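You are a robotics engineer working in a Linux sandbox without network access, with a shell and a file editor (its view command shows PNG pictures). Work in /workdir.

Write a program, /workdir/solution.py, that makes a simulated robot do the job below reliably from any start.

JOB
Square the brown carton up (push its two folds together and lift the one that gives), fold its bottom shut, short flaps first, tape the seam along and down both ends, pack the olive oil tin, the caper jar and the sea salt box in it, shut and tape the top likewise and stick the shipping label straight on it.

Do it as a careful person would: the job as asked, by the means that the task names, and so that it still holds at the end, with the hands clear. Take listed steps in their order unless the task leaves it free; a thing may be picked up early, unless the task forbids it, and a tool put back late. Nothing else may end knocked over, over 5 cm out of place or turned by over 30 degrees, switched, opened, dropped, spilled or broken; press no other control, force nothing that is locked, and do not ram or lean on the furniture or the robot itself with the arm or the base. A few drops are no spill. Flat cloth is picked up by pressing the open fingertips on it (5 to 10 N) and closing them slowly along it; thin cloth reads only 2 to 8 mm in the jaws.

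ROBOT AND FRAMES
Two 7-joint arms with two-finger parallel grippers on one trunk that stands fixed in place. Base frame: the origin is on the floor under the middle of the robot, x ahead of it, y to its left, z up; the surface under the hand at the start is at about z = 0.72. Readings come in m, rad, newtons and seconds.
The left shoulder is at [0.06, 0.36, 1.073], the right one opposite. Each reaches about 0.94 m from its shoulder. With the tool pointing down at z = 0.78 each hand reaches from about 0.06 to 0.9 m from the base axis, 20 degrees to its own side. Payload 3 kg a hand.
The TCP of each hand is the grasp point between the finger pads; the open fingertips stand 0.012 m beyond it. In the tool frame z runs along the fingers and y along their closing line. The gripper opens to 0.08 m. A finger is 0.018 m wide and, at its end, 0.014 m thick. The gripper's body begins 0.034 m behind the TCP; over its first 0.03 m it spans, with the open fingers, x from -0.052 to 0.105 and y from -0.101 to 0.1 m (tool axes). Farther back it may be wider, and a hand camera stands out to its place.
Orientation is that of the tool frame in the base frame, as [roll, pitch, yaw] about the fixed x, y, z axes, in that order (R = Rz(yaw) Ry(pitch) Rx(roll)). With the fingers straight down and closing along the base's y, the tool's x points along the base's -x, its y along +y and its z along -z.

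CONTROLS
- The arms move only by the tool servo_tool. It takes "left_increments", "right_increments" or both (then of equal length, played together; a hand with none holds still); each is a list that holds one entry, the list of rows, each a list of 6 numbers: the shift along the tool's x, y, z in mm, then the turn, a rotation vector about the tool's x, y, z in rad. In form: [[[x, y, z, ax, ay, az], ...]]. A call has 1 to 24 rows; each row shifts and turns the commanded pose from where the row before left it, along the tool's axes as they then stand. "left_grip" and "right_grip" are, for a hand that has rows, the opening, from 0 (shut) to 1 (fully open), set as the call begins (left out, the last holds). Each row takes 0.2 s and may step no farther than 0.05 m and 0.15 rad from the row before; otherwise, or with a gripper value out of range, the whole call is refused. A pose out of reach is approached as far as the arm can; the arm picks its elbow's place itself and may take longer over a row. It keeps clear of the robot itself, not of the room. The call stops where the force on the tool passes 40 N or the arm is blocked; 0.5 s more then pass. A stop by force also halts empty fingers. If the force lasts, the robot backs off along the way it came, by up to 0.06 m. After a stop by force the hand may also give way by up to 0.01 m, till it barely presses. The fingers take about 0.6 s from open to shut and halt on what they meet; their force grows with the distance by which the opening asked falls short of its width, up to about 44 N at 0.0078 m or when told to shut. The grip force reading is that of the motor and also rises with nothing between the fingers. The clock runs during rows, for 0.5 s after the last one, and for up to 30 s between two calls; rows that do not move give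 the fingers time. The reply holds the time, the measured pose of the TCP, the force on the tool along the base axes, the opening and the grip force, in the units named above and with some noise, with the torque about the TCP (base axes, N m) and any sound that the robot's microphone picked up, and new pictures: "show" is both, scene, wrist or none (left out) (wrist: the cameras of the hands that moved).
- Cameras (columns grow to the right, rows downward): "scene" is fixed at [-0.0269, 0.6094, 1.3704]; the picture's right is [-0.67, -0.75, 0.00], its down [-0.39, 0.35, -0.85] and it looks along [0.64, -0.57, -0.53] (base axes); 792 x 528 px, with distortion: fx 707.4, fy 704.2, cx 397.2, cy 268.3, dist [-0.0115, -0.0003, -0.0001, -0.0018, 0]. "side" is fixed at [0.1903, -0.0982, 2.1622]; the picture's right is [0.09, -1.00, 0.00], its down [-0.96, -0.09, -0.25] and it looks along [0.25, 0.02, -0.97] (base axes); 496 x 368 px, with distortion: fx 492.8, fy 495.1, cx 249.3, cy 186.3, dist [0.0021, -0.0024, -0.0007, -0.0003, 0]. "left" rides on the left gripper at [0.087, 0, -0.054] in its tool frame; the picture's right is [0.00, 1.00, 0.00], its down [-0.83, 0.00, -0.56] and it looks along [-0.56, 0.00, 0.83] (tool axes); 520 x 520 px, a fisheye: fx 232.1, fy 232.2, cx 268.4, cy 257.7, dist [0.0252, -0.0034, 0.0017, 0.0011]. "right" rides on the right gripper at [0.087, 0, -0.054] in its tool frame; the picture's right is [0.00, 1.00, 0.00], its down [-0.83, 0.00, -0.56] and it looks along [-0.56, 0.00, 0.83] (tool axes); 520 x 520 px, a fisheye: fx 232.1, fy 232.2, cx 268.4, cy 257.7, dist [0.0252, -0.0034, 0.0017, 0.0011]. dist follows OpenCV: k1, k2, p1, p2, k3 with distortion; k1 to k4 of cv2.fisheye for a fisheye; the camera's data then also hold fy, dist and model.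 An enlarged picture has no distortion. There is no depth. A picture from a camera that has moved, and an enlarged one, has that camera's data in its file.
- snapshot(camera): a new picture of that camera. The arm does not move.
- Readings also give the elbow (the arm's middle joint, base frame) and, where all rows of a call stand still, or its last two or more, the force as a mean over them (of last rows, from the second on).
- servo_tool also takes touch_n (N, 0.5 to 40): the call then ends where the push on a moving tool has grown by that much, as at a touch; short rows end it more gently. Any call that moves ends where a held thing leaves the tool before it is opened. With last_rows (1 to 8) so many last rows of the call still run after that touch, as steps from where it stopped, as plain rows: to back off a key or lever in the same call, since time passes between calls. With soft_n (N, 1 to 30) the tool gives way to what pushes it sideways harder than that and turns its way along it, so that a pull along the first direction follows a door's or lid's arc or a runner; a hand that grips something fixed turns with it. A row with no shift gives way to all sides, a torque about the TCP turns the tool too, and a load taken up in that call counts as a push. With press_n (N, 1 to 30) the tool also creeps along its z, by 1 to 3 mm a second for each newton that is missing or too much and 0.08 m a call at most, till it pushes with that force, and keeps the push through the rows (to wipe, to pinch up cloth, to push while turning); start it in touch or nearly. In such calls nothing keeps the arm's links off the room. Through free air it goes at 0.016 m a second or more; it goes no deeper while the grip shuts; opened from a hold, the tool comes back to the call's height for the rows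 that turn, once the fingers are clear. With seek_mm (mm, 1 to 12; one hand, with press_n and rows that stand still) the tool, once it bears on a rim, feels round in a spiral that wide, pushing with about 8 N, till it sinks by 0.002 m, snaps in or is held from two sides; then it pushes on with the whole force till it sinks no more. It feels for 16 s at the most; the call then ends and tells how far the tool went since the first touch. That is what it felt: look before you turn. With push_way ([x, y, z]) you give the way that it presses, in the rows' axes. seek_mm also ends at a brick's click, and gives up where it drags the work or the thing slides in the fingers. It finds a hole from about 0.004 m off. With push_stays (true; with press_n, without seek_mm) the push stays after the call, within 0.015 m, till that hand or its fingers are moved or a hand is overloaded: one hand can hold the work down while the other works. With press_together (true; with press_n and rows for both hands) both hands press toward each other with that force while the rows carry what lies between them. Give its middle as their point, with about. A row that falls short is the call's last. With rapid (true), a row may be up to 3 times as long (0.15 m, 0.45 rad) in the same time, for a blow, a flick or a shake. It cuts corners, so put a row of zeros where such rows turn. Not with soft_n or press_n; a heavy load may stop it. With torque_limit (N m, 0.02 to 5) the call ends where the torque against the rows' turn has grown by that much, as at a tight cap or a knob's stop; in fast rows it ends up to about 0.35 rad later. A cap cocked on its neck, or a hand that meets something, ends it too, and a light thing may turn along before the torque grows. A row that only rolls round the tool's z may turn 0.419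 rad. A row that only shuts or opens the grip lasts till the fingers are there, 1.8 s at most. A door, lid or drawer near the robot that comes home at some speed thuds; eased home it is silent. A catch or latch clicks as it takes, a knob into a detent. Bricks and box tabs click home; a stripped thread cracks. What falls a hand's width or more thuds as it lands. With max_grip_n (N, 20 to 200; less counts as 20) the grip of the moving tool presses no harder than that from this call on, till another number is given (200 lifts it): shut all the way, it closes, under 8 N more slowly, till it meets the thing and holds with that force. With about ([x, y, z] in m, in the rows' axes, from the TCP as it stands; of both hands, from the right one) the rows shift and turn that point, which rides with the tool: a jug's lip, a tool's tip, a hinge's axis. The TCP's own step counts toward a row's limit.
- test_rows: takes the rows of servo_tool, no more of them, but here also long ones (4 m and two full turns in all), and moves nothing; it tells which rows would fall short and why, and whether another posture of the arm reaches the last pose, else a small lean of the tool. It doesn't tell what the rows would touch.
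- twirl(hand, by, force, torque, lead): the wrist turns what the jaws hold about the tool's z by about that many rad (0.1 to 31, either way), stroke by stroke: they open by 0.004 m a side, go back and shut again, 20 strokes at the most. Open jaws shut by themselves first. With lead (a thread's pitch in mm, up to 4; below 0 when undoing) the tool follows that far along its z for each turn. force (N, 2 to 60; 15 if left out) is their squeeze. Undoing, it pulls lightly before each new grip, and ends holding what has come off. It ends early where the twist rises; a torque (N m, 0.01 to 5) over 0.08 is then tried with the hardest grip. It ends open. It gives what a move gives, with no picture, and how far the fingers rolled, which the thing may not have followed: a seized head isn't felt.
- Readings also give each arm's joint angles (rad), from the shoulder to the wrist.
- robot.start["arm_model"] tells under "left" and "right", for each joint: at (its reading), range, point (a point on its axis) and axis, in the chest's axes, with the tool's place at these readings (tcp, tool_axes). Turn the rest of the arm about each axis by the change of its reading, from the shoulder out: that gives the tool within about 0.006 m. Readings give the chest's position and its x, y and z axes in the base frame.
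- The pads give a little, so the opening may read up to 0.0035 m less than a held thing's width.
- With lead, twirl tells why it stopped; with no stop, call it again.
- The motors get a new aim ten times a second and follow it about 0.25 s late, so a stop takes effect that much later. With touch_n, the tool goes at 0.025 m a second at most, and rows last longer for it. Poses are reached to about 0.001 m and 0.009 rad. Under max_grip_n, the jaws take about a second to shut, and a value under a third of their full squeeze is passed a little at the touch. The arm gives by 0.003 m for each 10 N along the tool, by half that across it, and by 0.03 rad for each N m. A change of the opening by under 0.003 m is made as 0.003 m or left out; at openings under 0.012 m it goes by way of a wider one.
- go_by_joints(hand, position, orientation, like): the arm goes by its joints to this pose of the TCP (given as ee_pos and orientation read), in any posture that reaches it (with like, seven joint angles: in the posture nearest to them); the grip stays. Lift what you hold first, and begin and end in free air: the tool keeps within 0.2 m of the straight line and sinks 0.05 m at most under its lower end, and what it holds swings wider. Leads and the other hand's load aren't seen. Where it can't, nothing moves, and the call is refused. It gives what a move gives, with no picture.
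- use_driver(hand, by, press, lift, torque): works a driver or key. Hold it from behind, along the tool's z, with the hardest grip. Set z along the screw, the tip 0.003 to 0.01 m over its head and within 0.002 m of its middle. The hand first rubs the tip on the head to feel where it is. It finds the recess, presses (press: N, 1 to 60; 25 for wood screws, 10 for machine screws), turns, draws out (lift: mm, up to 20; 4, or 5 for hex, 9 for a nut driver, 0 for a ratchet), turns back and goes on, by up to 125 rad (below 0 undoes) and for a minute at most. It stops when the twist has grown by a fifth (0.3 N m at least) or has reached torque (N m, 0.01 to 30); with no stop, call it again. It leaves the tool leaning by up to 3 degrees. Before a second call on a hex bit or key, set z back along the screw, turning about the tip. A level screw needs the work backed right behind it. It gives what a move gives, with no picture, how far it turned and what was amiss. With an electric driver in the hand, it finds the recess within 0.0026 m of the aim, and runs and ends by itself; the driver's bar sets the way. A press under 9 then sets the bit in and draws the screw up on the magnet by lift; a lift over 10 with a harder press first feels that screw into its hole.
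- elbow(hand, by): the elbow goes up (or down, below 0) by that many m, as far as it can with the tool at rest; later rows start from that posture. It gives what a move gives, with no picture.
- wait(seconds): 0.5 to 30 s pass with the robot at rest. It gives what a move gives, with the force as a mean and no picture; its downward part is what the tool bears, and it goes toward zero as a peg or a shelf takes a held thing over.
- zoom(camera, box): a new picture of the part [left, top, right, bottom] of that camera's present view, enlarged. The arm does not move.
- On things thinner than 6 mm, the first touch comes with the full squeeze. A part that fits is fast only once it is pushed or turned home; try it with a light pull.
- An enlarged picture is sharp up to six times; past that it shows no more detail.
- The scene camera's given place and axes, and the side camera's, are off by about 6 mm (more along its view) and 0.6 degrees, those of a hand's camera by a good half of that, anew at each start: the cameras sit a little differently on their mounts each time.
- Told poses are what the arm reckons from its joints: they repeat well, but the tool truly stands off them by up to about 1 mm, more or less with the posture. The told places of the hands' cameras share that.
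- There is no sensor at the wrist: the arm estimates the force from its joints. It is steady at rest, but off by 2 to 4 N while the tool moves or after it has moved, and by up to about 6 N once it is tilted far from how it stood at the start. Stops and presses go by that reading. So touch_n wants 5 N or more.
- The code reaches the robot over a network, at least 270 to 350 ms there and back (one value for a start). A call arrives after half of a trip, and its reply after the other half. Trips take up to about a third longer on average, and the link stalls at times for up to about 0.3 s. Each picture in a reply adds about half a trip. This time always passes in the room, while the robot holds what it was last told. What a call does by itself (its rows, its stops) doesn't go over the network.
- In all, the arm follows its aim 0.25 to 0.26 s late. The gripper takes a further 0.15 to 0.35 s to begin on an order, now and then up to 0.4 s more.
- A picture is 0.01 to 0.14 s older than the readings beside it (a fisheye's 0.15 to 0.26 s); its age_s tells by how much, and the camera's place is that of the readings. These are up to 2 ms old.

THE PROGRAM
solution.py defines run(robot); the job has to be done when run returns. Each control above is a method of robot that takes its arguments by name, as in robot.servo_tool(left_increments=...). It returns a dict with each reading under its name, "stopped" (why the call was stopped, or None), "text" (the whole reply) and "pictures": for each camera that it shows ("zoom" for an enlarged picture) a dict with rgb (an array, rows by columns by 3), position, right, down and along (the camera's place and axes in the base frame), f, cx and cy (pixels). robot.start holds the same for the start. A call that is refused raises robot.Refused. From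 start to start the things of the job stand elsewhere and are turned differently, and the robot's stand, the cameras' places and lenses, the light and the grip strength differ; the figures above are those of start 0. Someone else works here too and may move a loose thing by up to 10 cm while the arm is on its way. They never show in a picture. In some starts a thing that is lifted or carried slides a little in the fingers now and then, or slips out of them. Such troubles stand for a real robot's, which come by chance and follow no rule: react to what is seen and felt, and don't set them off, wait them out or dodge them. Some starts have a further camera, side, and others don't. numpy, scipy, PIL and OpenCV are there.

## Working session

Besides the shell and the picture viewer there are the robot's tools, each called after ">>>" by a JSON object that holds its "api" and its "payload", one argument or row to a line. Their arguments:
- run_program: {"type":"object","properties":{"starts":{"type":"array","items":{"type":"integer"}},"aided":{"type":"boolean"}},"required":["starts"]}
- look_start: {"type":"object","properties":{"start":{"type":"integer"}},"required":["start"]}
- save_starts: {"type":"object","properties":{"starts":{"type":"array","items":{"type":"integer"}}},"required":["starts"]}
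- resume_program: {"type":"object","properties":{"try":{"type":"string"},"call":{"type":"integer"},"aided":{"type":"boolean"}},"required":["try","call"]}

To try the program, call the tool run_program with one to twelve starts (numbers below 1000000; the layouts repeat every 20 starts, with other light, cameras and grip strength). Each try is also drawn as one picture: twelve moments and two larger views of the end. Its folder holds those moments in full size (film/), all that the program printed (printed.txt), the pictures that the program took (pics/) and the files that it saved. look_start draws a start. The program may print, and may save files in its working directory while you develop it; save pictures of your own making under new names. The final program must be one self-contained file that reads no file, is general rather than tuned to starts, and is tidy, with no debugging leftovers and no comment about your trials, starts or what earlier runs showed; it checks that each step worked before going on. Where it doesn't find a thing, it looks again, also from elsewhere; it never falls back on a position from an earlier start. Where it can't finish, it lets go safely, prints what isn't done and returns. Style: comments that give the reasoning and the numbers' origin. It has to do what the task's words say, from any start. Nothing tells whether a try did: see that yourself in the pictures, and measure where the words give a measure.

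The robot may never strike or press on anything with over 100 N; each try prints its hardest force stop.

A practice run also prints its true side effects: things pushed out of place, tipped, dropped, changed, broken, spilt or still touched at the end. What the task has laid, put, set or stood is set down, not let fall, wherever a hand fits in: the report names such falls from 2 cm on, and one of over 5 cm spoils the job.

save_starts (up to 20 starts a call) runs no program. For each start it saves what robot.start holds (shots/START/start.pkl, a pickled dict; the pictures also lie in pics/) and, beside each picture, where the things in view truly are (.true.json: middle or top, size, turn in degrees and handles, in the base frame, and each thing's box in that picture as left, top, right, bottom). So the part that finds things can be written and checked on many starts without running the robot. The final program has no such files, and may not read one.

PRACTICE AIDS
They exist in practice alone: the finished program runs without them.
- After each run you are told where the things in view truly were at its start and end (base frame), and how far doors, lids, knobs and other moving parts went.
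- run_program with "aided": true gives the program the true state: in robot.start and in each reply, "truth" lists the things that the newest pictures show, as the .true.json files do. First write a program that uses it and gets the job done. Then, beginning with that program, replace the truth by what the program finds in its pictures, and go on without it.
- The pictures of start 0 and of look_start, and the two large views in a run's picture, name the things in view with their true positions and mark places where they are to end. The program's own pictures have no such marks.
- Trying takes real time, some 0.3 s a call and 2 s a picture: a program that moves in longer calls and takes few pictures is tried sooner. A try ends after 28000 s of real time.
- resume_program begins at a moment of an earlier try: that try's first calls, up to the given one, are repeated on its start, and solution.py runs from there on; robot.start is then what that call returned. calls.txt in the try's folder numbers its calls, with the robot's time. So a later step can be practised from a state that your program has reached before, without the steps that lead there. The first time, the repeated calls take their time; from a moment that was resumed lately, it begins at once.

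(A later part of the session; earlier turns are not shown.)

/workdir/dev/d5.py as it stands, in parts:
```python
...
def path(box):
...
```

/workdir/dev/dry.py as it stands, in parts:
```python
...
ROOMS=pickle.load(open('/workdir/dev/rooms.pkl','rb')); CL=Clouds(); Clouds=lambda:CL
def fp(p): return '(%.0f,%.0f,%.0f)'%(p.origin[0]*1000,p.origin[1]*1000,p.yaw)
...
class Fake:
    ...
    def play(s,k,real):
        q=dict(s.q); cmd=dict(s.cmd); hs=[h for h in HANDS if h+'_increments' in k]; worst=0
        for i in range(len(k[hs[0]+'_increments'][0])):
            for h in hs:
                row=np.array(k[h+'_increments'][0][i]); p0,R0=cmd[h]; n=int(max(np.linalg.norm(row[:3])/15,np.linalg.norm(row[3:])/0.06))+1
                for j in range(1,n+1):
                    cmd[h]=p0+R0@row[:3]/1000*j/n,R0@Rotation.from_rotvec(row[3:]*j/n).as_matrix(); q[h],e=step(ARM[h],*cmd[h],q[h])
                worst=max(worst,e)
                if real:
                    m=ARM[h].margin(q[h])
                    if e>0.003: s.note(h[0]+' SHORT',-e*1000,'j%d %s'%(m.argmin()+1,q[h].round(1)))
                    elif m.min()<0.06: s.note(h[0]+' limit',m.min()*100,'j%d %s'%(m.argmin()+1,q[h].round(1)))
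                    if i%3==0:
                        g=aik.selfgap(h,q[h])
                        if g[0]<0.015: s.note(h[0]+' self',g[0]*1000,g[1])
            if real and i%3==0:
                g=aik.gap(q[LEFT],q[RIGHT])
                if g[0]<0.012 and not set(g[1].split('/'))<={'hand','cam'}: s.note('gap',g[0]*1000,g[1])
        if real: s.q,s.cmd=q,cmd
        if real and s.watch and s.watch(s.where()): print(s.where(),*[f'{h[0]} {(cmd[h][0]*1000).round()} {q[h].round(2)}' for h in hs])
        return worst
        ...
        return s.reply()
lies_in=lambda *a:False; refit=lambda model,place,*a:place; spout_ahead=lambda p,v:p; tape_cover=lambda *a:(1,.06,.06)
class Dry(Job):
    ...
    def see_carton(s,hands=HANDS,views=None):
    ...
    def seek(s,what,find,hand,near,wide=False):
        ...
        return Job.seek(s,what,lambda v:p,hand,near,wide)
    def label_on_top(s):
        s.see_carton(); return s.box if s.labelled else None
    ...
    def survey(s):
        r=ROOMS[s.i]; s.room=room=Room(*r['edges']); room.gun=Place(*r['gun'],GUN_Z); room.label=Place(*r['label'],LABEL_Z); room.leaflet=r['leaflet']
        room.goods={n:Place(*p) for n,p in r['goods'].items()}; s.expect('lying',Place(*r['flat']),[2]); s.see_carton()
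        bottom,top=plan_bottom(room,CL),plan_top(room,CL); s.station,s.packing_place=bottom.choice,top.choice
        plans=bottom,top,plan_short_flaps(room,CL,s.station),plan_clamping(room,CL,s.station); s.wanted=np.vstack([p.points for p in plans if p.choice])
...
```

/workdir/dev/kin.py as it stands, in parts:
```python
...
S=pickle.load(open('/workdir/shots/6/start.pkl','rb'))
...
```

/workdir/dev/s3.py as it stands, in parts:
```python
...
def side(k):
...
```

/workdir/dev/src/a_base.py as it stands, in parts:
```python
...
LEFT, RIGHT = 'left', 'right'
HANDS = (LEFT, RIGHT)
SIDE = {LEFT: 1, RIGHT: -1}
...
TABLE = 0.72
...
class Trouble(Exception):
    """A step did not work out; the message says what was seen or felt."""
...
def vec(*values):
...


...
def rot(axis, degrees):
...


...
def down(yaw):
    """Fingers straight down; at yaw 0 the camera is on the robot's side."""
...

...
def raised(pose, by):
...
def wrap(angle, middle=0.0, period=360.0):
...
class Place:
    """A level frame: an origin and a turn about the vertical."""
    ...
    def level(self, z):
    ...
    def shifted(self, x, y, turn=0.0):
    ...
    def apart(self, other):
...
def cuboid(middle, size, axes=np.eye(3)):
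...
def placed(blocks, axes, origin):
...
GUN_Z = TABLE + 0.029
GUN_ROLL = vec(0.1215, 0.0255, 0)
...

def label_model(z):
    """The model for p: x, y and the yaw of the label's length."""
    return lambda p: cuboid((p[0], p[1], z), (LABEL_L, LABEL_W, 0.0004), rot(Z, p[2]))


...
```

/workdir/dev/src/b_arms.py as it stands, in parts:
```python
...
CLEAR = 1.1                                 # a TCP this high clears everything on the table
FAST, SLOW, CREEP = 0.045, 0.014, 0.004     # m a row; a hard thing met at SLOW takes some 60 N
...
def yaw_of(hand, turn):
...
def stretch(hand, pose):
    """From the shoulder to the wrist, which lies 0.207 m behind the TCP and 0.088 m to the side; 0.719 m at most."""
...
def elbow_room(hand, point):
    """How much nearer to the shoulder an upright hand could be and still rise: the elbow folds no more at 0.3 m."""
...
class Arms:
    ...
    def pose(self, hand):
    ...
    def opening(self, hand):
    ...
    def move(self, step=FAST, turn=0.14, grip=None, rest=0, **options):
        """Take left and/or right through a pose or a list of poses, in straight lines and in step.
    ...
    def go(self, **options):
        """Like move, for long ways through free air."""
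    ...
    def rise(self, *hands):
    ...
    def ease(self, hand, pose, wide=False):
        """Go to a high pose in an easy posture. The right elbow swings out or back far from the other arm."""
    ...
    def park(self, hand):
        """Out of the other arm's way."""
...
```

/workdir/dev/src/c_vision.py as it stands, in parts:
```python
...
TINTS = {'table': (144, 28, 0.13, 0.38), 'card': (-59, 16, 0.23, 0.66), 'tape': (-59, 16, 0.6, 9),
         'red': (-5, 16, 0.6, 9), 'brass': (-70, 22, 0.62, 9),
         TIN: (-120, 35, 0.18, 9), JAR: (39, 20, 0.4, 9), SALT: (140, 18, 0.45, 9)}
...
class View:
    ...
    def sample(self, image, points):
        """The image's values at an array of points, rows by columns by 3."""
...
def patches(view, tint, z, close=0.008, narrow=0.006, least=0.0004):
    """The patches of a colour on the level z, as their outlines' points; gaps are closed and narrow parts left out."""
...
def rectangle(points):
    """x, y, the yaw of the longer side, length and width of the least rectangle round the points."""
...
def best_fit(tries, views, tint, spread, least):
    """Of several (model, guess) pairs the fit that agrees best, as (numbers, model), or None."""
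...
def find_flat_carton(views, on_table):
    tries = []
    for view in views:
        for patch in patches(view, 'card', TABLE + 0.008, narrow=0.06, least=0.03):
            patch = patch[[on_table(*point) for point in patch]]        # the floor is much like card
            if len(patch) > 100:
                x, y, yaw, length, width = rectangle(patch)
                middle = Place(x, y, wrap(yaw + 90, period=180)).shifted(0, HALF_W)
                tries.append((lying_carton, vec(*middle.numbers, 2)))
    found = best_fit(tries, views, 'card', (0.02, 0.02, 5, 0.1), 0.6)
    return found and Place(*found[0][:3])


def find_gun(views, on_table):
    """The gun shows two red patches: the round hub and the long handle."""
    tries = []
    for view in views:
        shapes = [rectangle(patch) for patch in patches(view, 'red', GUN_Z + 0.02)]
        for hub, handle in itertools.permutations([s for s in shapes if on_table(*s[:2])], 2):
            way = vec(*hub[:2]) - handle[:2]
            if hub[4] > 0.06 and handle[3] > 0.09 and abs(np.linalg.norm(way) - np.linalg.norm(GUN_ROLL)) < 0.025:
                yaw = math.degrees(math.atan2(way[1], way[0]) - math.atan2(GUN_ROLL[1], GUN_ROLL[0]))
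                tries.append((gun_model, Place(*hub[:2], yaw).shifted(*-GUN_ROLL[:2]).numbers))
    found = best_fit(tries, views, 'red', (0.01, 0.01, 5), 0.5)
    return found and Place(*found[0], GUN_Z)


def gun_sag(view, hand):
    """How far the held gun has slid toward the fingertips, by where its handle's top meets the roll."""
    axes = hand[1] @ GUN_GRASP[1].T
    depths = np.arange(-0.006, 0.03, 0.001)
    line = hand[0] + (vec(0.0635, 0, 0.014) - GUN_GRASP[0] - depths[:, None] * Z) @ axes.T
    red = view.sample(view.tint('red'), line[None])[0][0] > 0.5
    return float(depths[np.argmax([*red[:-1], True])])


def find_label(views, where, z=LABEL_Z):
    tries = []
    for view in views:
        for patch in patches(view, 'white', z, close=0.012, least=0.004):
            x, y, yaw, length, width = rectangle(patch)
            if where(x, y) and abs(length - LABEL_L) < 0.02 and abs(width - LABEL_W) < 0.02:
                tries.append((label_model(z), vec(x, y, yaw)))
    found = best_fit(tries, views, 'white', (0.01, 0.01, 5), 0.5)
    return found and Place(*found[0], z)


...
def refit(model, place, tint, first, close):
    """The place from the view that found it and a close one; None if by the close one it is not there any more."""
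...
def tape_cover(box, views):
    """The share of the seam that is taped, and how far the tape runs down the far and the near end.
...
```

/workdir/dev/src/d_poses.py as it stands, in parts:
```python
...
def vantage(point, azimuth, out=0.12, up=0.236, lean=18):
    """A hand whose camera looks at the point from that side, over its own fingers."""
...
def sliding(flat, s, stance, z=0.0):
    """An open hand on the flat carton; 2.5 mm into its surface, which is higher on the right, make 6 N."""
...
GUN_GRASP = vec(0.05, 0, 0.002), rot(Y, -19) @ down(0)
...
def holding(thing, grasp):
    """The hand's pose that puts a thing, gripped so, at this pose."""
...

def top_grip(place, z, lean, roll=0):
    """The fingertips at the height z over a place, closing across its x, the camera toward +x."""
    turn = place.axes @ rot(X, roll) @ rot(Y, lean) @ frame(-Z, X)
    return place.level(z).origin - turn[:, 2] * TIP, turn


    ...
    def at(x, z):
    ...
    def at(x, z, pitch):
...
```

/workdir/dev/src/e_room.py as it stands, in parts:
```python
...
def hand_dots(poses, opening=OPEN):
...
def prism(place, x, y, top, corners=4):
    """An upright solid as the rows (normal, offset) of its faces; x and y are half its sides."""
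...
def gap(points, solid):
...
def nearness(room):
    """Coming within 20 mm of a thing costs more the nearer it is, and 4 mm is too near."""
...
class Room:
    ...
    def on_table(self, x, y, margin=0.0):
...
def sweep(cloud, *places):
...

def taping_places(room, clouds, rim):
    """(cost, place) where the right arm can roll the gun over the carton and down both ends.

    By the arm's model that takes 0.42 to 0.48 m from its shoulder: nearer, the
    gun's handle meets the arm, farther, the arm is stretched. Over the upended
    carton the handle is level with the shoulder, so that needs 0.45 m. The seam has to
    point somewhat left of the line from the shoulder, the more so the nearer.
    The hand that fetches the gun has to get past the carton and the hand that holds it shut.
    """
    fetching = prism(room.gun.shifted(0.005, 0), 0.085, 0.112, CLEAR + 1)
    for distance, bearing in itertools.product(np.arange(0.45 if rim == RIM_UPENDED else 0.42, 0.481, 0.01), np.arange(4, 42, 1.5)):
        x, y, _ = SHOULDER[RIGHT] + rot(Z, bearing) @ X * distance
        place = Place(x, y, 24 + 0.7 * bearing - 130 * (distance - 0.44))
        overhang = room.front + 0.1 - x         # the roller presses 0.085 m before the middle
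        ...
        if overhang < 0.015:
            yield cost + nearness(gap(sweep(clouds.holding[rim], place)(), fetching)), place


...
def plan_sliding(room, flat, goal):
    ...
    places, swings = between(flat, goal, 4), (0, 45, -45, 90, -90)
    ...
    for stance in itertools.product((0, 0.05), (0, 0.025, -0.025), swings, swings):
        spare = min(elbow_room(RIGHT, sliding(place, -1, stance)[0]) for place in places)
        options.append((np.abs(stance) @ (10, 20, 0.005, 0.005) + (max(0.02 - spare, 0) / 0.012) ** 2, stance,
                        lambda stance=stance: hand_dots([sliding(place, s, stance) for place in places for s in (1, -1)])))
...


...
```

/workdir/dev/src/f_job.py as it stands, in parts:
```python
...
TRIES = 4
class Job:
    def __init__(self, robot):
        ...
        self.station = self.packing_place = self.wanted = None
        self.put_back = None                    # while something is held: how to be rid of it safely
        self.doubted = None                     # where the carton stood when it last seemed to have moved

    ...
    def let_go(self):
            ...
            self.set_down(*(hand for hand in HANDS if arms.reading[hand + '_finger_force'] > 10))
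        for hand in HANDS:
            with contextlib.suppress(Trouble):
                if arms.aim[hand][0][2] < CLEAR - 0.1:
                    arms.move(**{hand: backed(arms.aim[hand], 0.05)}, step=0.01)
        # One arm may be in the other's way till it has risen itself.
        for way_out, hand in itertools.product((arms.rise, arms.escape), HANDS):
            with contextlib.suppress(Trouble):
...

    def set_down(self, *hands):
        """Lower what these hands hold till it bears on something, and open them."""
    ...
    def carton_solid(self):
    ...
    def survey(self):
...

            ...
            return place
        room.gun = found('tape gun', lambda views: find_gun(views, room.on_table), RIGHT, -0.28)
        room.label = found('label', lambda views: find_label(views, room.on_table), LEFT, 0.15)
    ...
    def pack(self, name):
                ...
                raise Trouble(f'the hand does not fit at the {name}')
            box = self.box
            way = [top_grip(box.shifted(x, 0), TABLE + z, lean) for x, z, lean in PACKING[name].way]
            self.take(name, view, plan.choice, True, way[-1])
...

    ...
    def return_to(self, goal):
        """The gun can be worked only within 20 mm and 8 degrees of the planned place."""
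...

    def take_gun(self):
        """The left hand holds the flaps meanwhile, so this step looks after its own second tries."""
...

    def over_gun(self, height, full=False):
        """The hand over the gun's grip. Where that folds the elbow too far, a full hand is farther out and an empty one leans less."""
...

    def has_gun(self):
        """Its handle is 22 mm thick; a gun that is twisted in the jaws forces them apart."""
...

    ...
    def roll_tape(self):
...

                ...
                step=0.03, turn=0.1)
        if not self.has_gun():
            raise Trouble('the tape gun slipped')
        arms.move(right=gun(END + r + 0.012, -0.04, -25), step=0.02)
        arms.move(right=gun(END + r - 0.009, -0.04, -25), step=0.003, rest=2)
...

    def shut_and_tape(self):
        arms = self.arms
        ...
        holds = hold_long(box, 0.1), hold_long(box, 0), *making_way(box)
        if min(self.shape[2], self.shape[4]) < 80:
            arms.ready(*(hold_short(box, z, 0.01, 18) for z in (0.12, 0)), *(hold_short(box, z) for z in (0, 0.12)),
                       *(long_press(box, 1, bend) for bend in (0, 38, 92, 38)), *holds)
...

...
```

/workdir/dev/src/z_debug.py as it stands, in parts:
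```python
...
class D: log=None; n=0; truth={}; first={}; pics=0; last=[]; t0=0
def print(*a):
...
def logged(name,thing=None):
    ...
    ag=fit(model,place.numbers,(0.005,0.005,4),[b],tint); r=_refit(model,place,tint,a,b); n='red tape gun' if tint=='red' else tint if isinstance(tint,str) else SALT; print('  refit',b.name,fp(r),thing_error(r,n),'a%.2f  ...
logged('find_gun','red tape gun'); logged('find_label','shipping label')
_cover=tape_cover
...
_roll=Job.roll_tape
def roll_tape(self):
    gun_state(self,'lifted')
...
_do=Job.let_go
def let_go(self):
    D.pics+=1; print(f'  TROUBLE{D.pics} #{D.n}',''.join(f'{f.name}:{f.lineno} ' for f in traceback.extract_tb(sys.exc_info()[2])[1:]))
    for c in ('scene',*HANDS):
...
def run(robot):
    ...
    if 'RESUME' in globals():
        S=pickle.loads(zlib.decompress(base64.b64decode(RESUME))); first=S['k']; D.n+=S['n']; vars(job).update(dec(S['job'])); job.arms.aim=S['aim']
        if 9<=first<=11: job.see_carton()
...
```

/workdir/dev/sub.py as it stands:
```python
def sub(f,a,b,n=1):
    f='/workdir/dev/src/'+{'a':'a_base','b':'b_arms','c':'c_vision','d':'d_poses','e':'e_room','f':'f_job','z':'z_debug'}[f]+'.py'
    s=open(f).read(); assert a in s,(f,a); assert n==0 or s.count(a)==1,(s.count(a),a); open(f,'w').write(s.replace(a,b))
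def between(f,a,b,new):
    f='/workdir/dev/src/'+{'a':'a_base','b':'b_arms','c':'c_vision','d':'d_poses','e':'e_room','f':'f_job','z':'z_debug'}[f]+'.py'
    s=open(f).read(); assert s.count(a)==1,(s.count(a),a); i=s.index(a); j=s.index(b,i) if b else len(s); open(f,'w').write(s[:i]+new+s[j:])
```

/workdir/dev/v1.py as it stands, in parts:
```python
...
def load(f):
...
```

View /tmp/a.jpg

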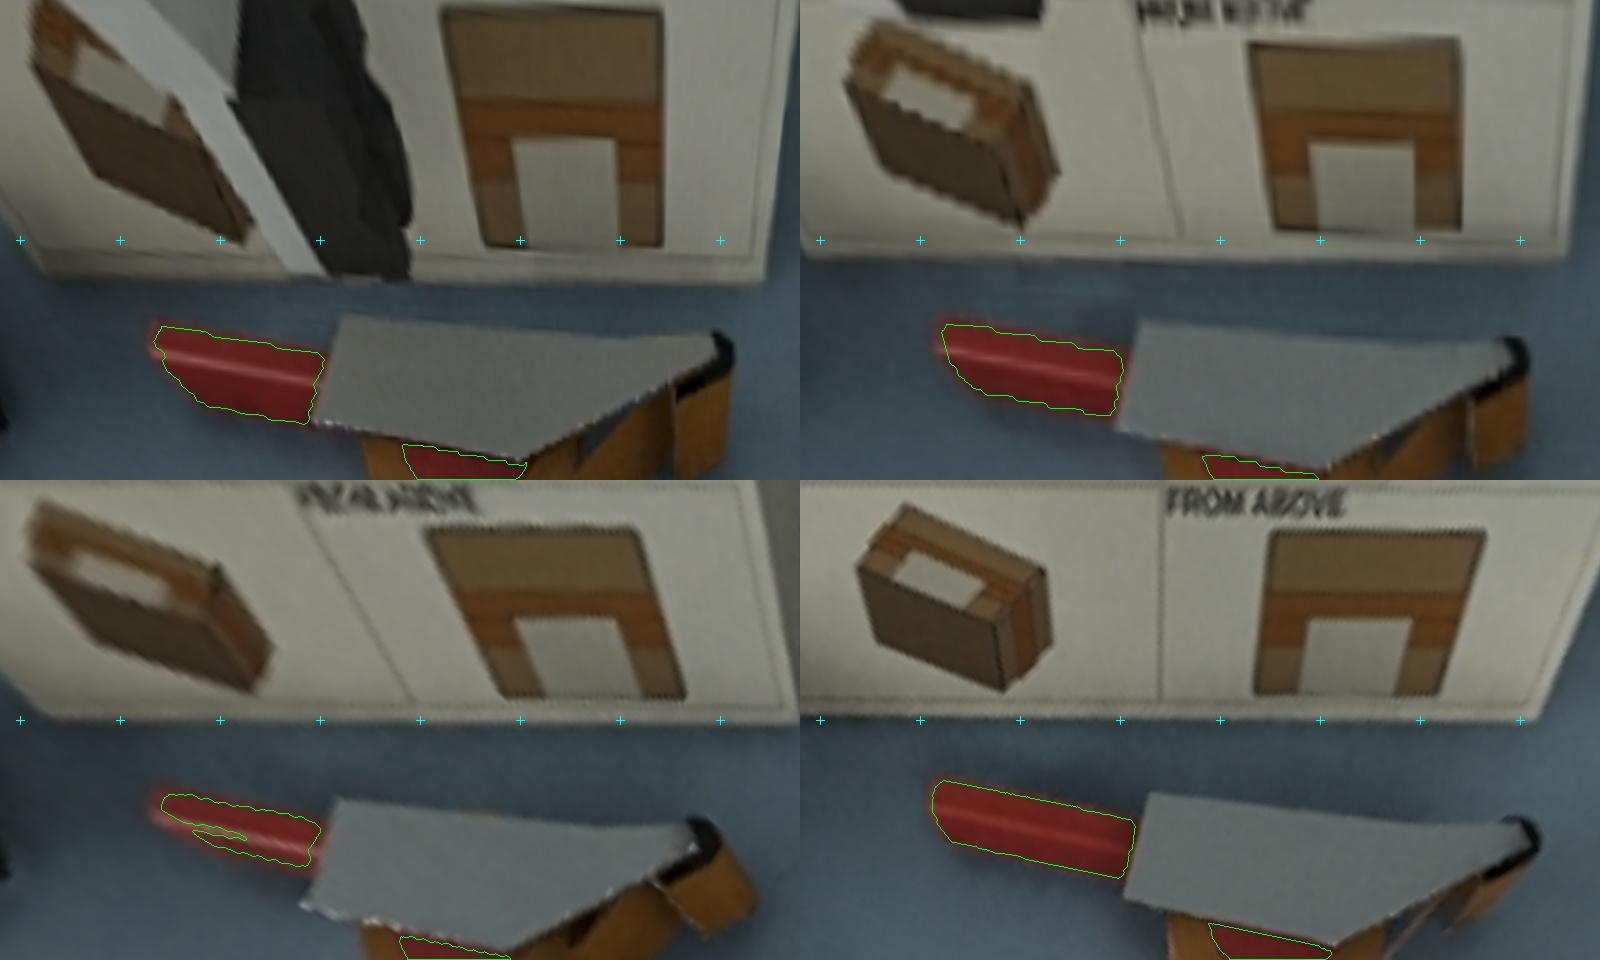

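```bash
cd /workdir/dev; cat > /tmp/e.py <<'E'
from sub import *
between('c','def gun_sag','def find_label','''def find_overturned_gun(views, on_table):
    """The sliver of the hub that shows beside the plate lies 0.13 m from the handle's bare part, 18 degrees to the right."""
    tries = []
    for hub, handle, distance, bearing in red_pairs(views, on_table, GUN_Z + 0.01):
        if hub[3] < 0.075 and hub[4] < 0.04 and handle[3] > 0.07 and abs(distance - 0.13) < 0.025:
            tries.append((overturned_gun, Place(*handle[:2], bearing + 18).shifted(0.018, 0).numbers))
    found = best_fit(tries, views, 'red', (0.01, 0.01, 5), 0.5)
    return found and Place(*found[0], GUN_Z - 0.011)


def gun_seated(view, hand):
    """Whether the held gun has not slid: 5 mm under the handle's top its front end shows red's hue, not the roll's."""
    point = hand[0] + hand[1] @ GUN_GRASP[1].T @ (vec(0.0635, 0, 0.009) - GUN_GRASP[0])
    return abs(view.sample(view.hue.astype(np.float32), point[None, None])[0].item() - TINTS['red'][0]) < 27


''')
between('c','def find_gun(','    found = best_fit','''def red_pairs(views, on_table, z):
    """The gun shows two red patches, hub and handle; this gives each pair with its distance and bearing."""
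    for view in views:
        shapes = [rectangle(patch) for patch in patches(view, 'red', z)]
        for hub, handle in itertools.permutations([s for s in shapes if on_table(*s[:2])], 2):
            x, y = vec(*hub[:2]) - handle[:2]
            yield hub, handle, math.hypot(x, y), math.degrees(math.atan2(y, x))


def find_gun(views, on_table):
    tries = []
    for hub, handle, distance, bearing in red_pairs(views, on_table, GUN_Z + 0.02):
        if hub[4] > 0.06 and handle[3] > 0.09 and abs(distance - np.linalg.norm(GUN_ROLL)) < 0.025:
            yaw = bearing - math.degrees(math.atan2(GUN_ROLL[1], GUN_ROLL[0]))
            tries.append((gun_model, Place(*hub[:2], yaw).shifted(*-GUN_ROLL[:2]).numbers))
''')
sub('a','''def label_model(z)''','''def overturned_gun(p):
    """Upside down, a plate hides all but 90 mm of the handle, whose end sinks to the table."""
    return placed(cuboid((-0.018, 0, 0), (0.09, 0.02, 0.028)), rot(Z, p[2]) @ rot(Y, -4), vec(p[0], p[1], GUN_Z - 0.008))


def label_model(z)''')
sub('d','''def top_grip(''','''def gun_tail(gun, turn=0):
    """The hand at the end of the gun's handle; with a turn of 180 its camera is over the gun."""
    return gun.at(-0.045, 0), gun.axes @ rot(Y, -15) @ down(turn)


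def gun_laying(gun):
    """The way that lays a hanging gun down round its nose, 0.285 m from the fingers.

    Friction lets it hang up to 19 degrees off plumb, so the hand leans by twice that to get the nose ahead.
    """
    return [(gun.at(0.24, 0, -0.015 * math.cos(math.radians(tilt))) + gun.axes @ rot(Y, -tilt) @ Z * 0.285,
             gun.axes @ rot(Y, -np.interp(tilt, [30, 60], [40, 15])) @ down(0)) for tilt in range(20, 91, 5)]


def top_grip(''')
sub('e','''def taping_places(room, clouds, rim):''','''def fetching_room(clouds, gun, box):
    """How far the hand that fetches the gun stays from the carton and from the hand that holds it shut."""
    return gap(sweep(clouds.holding[box.origin[2]], box)(), prism(gun.shifted(0.005, 0), 0.085, 0.112, CLEAR + 1))


def taping_places(room, clouds, rim):''')
sub('e','''    The hand that fetches the gun has to get past the carton and the hand that holds it shut.
    """
    fetching = prism(room.gun.shifted(0.005, 0), 0.085, 0.112, CLEAR + 1)
''','''    """
''')
sub('e','nearness(gap(sweep(clouds.holding[rim], place)(), fetching))','nearness(fetching_room(clouds, room.gun, place.level(rim)))')
sub('e',"spare = min(elbow_room(RIGHT, sliding(place, -1, stance)[0]) for place in places)\n        options.append((np.abs(stance) @ (10, 20, 0.005, 0.005) + (max(0.02 - spare, 0) / 0.012) ** 2,",
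 "spare = min(elbow_room(RIGHT, sliding(place, -1, stance)[0]) for place in places)\n        options.append((np.abs(stance) @ (10, 20, 0.005, 0.005) + (max(0.04 - spare, 0) / 0.016) ** 2,")
sub('f','''        self.put_back = None                    # while''','''        self.gun_home, self.gun_astray = None, False
        self.put_back = None                    # while''')
sub('f',"        room.gun = found('tape gun'","        self.gun_home = room.gun = found('tape gun'")
between('f','    def take_gun(self):','    def over_gun','''    def gun_handy(self, gun):
        """Whether the gun lies so that it can be taken while the left hand holds the flaps."""
        home = self.gun_home
        room, at_home = (fetching_room(self.clouds, place, self.box) for place in (gun, home))
        return (gun.apart(home) < 0.11 and abs(wrap(gun.yaw - home.yaw)) < 20 and room > min(0.01, at_home - 0.008)
                and stretch(RIGHT, holding((gun.origin, gun.axes), GUN_GRASP)) > 0.24)

    def fetch_gun(self):
        """Bring back a gun that has slipped and lies anywhere, even upside down.

        Lifted by its handle's end in a light grip, it swings down between the fingers and can be laid on either side.
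        """
        arms, room = self.arms, self.room
        arms.park(LEFT)
        gun, view = self.seek('tape gun', lambda views: find_gun(views, room.on_table) or find_overturned_gun(views, room.on_table),
                              RIGHT, self.gun_home.at(0.12, 0))
        overturned = gun.origin[2] < GUN_Z
        if overturned or not self.gun_handy(gun):
            grip, laying = gun_tail(gun, 180 * overturned), gun_laying(self.gun_home)
            solids = {**room.solids(), 'carton': self.carton_solid()}
            gaps = room.gaps(hand_dots([raised(grip, up) for up in (0, 0.05, 0.1)], 0.04), solids)
            if min(gaps[name] for name in gaps if name not in ('roll', 'handle', 'nose')) < 0:
                raise Trouble('the hand does not fit at the tape gun')
            arms.rise(RIGHT)
            arms.go(right=raised(grip, 0.3), grip=0.04)
            arms.move(right=raised(grip, 0.09), rest=2)
            gun = refit(overturned_gun if overturned else gun_model, gun, 'red', view, self.view(RIGHT)) or gun
            grip = gun_tail(gun, 180 * overturned)
            arms.move(right=raised(grip, 0.04), step=0.02)
            arms.move(right=grip, step=CREEP, touch_n=8)
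            self.put_back = lambda: self.set_down(RIGHT)
            arms.grip(RIGHT, 0, max_grip_n=20)
            # Its nose hangs 0.09 m over the table, or higher where the carton is in the way.
            ends = np.array([grip[0], laying[0][0]])
            height = CLEAR + 0.17 * (gap(np.linspace(*ends, 20) * (1, 1, 0) + Z * TABLE, solids['carton']) < 0.08)
            arms.move(right=raised(grip, 0.3), step=0.012)
            arms.go(right=[(vec(*pose[0][:2], height), down(yaw_of(RIGHT, pose[1]))) for pose in (grip, laying[0])], step=0.02, turn=0.1)
            arms.move(right=[raised(laying[0], 0.04), *laying], step=0.012, turn=0.1, rest=1)
            self.put_back = None
            arms.grip(RIGHT, 0.04, max_grip_n=200)
            gun, _ = self.seek('tape gun', lambda views: find_gun(views, room.on_table), RIGHT, self.gun_home.at(0.08, 0))
        room.gun, self.gun_astray = gun, False

    def take_gun(self):
        """The left hand holds the flaps meanwhile, so this step looks after its own second tries."""
        arms, room = self.arms, self.room
        self.gun_astray = True
        for _ in range(TRIES):
            gun, view = self.seek('tape gun', lambda views: find_gun(views, room.on_table), RIGHT, room.gun.at(0.08, 0), True)
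            if not self.gun_handy(gun):
                raise Trouble('the tape gun lies awkwardly')
            room.gun = gun
            arms.go(right=self.over_gun(0.2), grip=0.04)
            # Someone may move it while the hand is on its way, so the last look is from 15 mm over its roll.
            for height in (0.11, 0.055):
                arms.move(right=self.over_gun(height), step=0.02, rest=2)
                place = refit(gun_model, room.gun, 'red', view, self.view(RIGHT))
                if not place:
                    break
                room.gun = place
            if not place or arms.move(right=self.over_gun(0.008), step=CREEP, touch_n=8)['stopped']:
                continue
            arms.move(right=self.over_gun(0), step=CREEP)
            self.put_back = self.put_gun
            try:
                arms.grip(RIGHT, 0)
                arms.move(right=self.over_gun(0.04, True), step=0.008)
                self.check_gun()
                arms.move(right=[self.over_gun(height, True) for height in (0.1, 0.2, 0.3)], step=0.025)
                return self.check_gun()
            except Trouble as trouble:
                print(f'taking the tape gun: {trouble}')
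                self.put_gun()
                self.gun_astray = True
        raise Trouble('the tape gun does not stay between the fingers')

''')
between('f','    def has_gun','    def roll_tape','''    def check_gun(self):
        """Its handle is 22 mm thick; a gun that is twisted in the jaws forces them apart."""
        if not 0.018 < self.arms.opening(RIGHT) < 0.0255 or not gun_seated(self.view(RIGHT), self.arms.pose(RIGHT)):
            raise Trouble('the tape gun has slipped')

    def put_gun(self):
        arms = self.arms
        if arms.opening(RIGHT) > 0.018:
            if arms.aim[RIGHT][0][2] > GUN_Z + 0.12:
                arms.rise(RIGHT)
                arms.go(right=self.over_gun(0.36, True), step=0.03, turn=0.1)
                arms.move(right=[self.over_gun(height, True) for height in (0.2, 0.12)], step=0.03)
            arms.move(right=self.over_gun(0.06, True), step=SLOW)
            arms.move(right=self.over_gun(0.001, True), step=0.005, touch_n=10)
            self.gun_astray = arms.opening(RIGHT) < 0.018
        self.put_back = None
        arms.grip(RIGHT, 0.04)
        if arms.aim[RIGHT][0][2] < GUN_Z + 0.06:
            arms.move(right=[self.over_gun(height) for height in (0.06, 0.11, 0.2)], step=0.03)
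        arms.rise(RIGHT)

''')
sub('f','''        if not self.has_gun():
            raise Trouble('the tape gun slipped')
''','''        self.check_gun()
''')
between('f','    def shut_and_tape','        box = self.box\n        holds','''    def tape_fault(self):
        """What is wrong with the tape on the shut flaps, if anything."""
        arms = self.arms
        for hand in HANDS:
            arms.ease(hand, vantage(self.box.at(SIDE[hand] * 0.09, 0), self.box.yaw + 135 - 90 * SIDE[hand], 0.11, 0.16, 20))
        views = self.see_carton(views=[self.view(hand) for hand in HANDS])
        seam, *legs = tape_cover(self.box, views)
        if seam < 0.85 or min(legs) < 0.03:
            return f'the tape covers {seam:.0%} of the seam and runs {min(legs) * 1000:.0f} mm down one end'
        return None

    def shut_and_tape(self):
        arms = self.arms
        # On a second try the tape may be on already, and only the gun astray.
        shut = min(self.shape[2], self.shape[4]) > 80
        if shut and not self.tape_fault():
            with contextlib.suppress(Trouble):
                self.fetch_gun()
            return self.let_go()
        if self.gun_astray:
            self.fetch_gun()
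        self.return_to(self.station if self.posture == 'upended' else self.packing_place)
''')
sub('f','''        if min(self.shape[2], self.shape[4]) < 80:
            arms.ready''','''        if not shut:
            arms.ready''')
between('f','''        for hand in HANDS:
            arms.ease(hand, vantage(self.box.at(SIDE[hand] * 0.09, 0), self.box.yaw + 135 - 90 * SIDE[hand], 0.11, 0.16, 20))
        views = self.see_carton(views=[self.view(hand) for hand in HANDS])
        seam, *legs = tape_cover(self.box, views)
        if seam < 0.85 or min(legs) < 0.03:
            raise''','    def label_on_top','''        fault = self.tape_fault()
        if fault or self.gun_astray:
            raise Trouble(fault or 'the tape gun was lost on its way back')

''')
sub('z',"logged('find_gun','red tape gun');","logged('find_gun','red tape gun'); logged('find_overturned_gun','red tape gun');")
sub('z',"    D.pics+=1; print(f'  TROUBLE","    if sys.exc_info()[2] is None: return _do(self)\n    D.pics+=1; print(f'  TROUBLE")
sub('z',"job.arms.aim=S['aim']","job.arms.aim=S['aim']; job.gun_home=job.gun_home or job.room.gun")
E
PYTHONPATH=. python /tmp/e.py; sed -i "s/s.room=room=Room(\*r\['edges'\]); room.gun=Place/s.room=room=Room(*r['edges']); s.gun_home=room.gun=Place/; s/tape_cover=lambda \*a:(1,.06,.06)/tape_cover=lambda *a:(1,.06,.06); gun_seated=lambda *a:True/; s/if g\[0\]<0.012 and not set/if g[0]<(0.035 if g[1].endswith('\/sh') else 0.012) and not set/" dry.py; cat > /tmp/t.py <<'E'
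import sys; sys.path.insert(0,'/workdir/dev')
from v1 import *
for n in ('v221r','v224r','v226r','v228r','v123r','v126r'):
    v=load(f'/workdir/runs/079_start104/{n}.png'); ok=lambda x,y:x<0.9 and y<0.2
    print(n,[p and fp(p) for p in (find_gun([v],ok),find_overturned_gun([v],ok))])
print([round(stretch(RIGHT,holding((Place(*r['gun'],GUN_Z).origin,Place(*r['gun']).axes),GUN_GRASP)),3) for r in (ROOMS[i] for i in range(20))])
E
python /tmp/t.py; ./B; grep -n '"let_go"\|def let_go' src/*
```

```text
v221r [None, '(710,-170,-100)']
v224r [None, '(708,-168,-102)']
v226r [None, None]
v228r [None, '(713,-177,-103)']
v123r ['(511,-389,7)', None]
v126r ['(515,-389,7)', None]
[0.35, 0.346, 0.42, 0.425, 0.381, 0.368, 0.337, 0.331, 0.295, 0.37, 0.253, 0.379, 0.328, 0.387, 0.306, 0.417, 0.409, 0.326, 0.307, 0.399]
src/f_job.py:42:    def let_go(self):
src/z_debug.py:118:def let_go(self):
```

```bash
cd /workdir/dev; ls; wc -l src/*.py; grep -n "def " src/f_job.py
```

```text
B
G
L
M
Q
_r.py
aik.py
c1.py
c2.py
col.py
d2.py
d3.py
d4.py
d5.py
d6.py
d7.py
dry.py
e1.py
e10.py
e11.py
e12.py
e13.py
e14.py
e15.py
e16.py
e17.py
e18.py
e19.py
e2.py
e20.py
e21.py
e22.py
e23.py
e24.py
e25.py
e26.py
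e27.py
e28.py
e29.py
e3.py
e30.py
e31.py
e32.py
e33.py
e34.py
e35.py
e36.py
e37.py
e38.py
e39.py
e4.py
e40.py
e41.py
e42.py
e43.py
e44.py
e45.py
e46.py
e47.py
e48.py
e49.py
e5.py
e6.py
e7.py
e8.py
e9.py
eps.pkl
ev.py
ev2.py
hovers.pkl
k1.py
k2.py
k3.py
k4.py
k5.py
k6.py
k7.py
kin.py
lib0.py
lib1.py
lib2.py
lib3.py
lib4.py
mk.sh
ortho.py
p1.py
p2.py
p3.py
p4.py
p5.py
p6.py
p7.py
p8.py
rec.py
rooms.pkl
s1.py
s2.py
s3.py
s4.py
s5.py
s6.py
s7.py
s8.py
s9.py
src
src_bak1
src_bak2
src_bak3
src_bak4
src_bak5
src_bak6
src_bak7
sub.py
t1.py
t10.py
t11.py
t12.py
t13.py
t14.py
t2.py
t20.py
t21.py
t22.py
t23.py
t24.py
t25.py
t26.py
t27.py
t28.py
t29.py
t3.py
t30.py
t31.py
t32.py
t33.py
t34.py
t35.py
t36.py
t4.py
t5.py
t6.py
t7.py
t8.py
t9.py
tab.py
v1.py
v2.py
v3.py
w1.py
w2.py
w3.py
w4.py
x1.py
x_tin.py
   219 src/a_base.py
   261 src/b_arms.py
   398 src/c_vision.py
   276 src/d_poses.py
   403 src/e_room.py
   861 src/f_job.py
   142 src/z_debug.py
  2560 total
18:    def __init__(self, robot):
28:    def do(self, name, step):
42:    def let_go(self):
59:    def set_down(self, *hands):
71:    def view(self, hand):
77:    def views_round(self, point, hands=HANDS):
84:    def seek(self, what, find, hand, near, wide=False):
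100:    def expect(self, posture, place, shape):
103:    def carton_blocks(self):
106:    def carton_solid(self):
111:    def locate(self, posture, guess, views):
116:    def see_carton(self, hands=HANDS, views=None):
127:    def find_carton(self, postures):
141:    def check_carton(self, *hands):
155:    def hover(self, grip, **poses):
159:    def survey(self):
176:        def found(what, find, hand, aside):
197:    def cleared(self, planner, *arguments):
209:    def see_good(self, name):
218:    def take(self, name, view, grip, packing, goal):
238:    def check_held(self, name):
244:    def put(self, name, way, height, early):
265:    def put_on_table(self, name, pose, height, early=math.inf):
268:    def set_aside(self, name, needed):
281:    def pack(self, name):
307:    def slide_flat(self):
317:            def hands(s, at):
329:    def square(self):
338:        def hands(s, at):
356:    def pinch_flap(self):
361:    def check_flap(self):
367:    def tip_over(self, middle, point, end):
394:    def upend(self):
407:    def nudge(self, goal):
421:    def return_to(self, goal):
428:    def lay_on_end(self):
452:    def stand_up(self):
466:    def fold_bottom_short(self):
469:        def hands(s, at):
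483:    def shift_to_station(self):
499:    def splay(self):
503:        def hands(s, at):
514:    def unsplay(self):
518:        def hands(s, at):
532:    def fold_top_short(self):
547:    def fold_long(self):
567:        def letting_go(s):
591:    def gun_handy(self, gun):
598:    def fetch_gun(self):
634:    def take_gun(self):
667:    def over_gun(self, height, full=False):
676:    def check_gun(self):
681:    def put_gun(self):
697:    def roll_tape(self):
706:        def gun(x, z, lean):
740:    def tape_fault(self):
751:    def shut_and_tape(self):
782:    def label_on_top(self):
788:    def take_label(self):
805:    def lay_label(self):
814:    def stick_label(self):
835:    def steps(self):
852:def run(robot):
```

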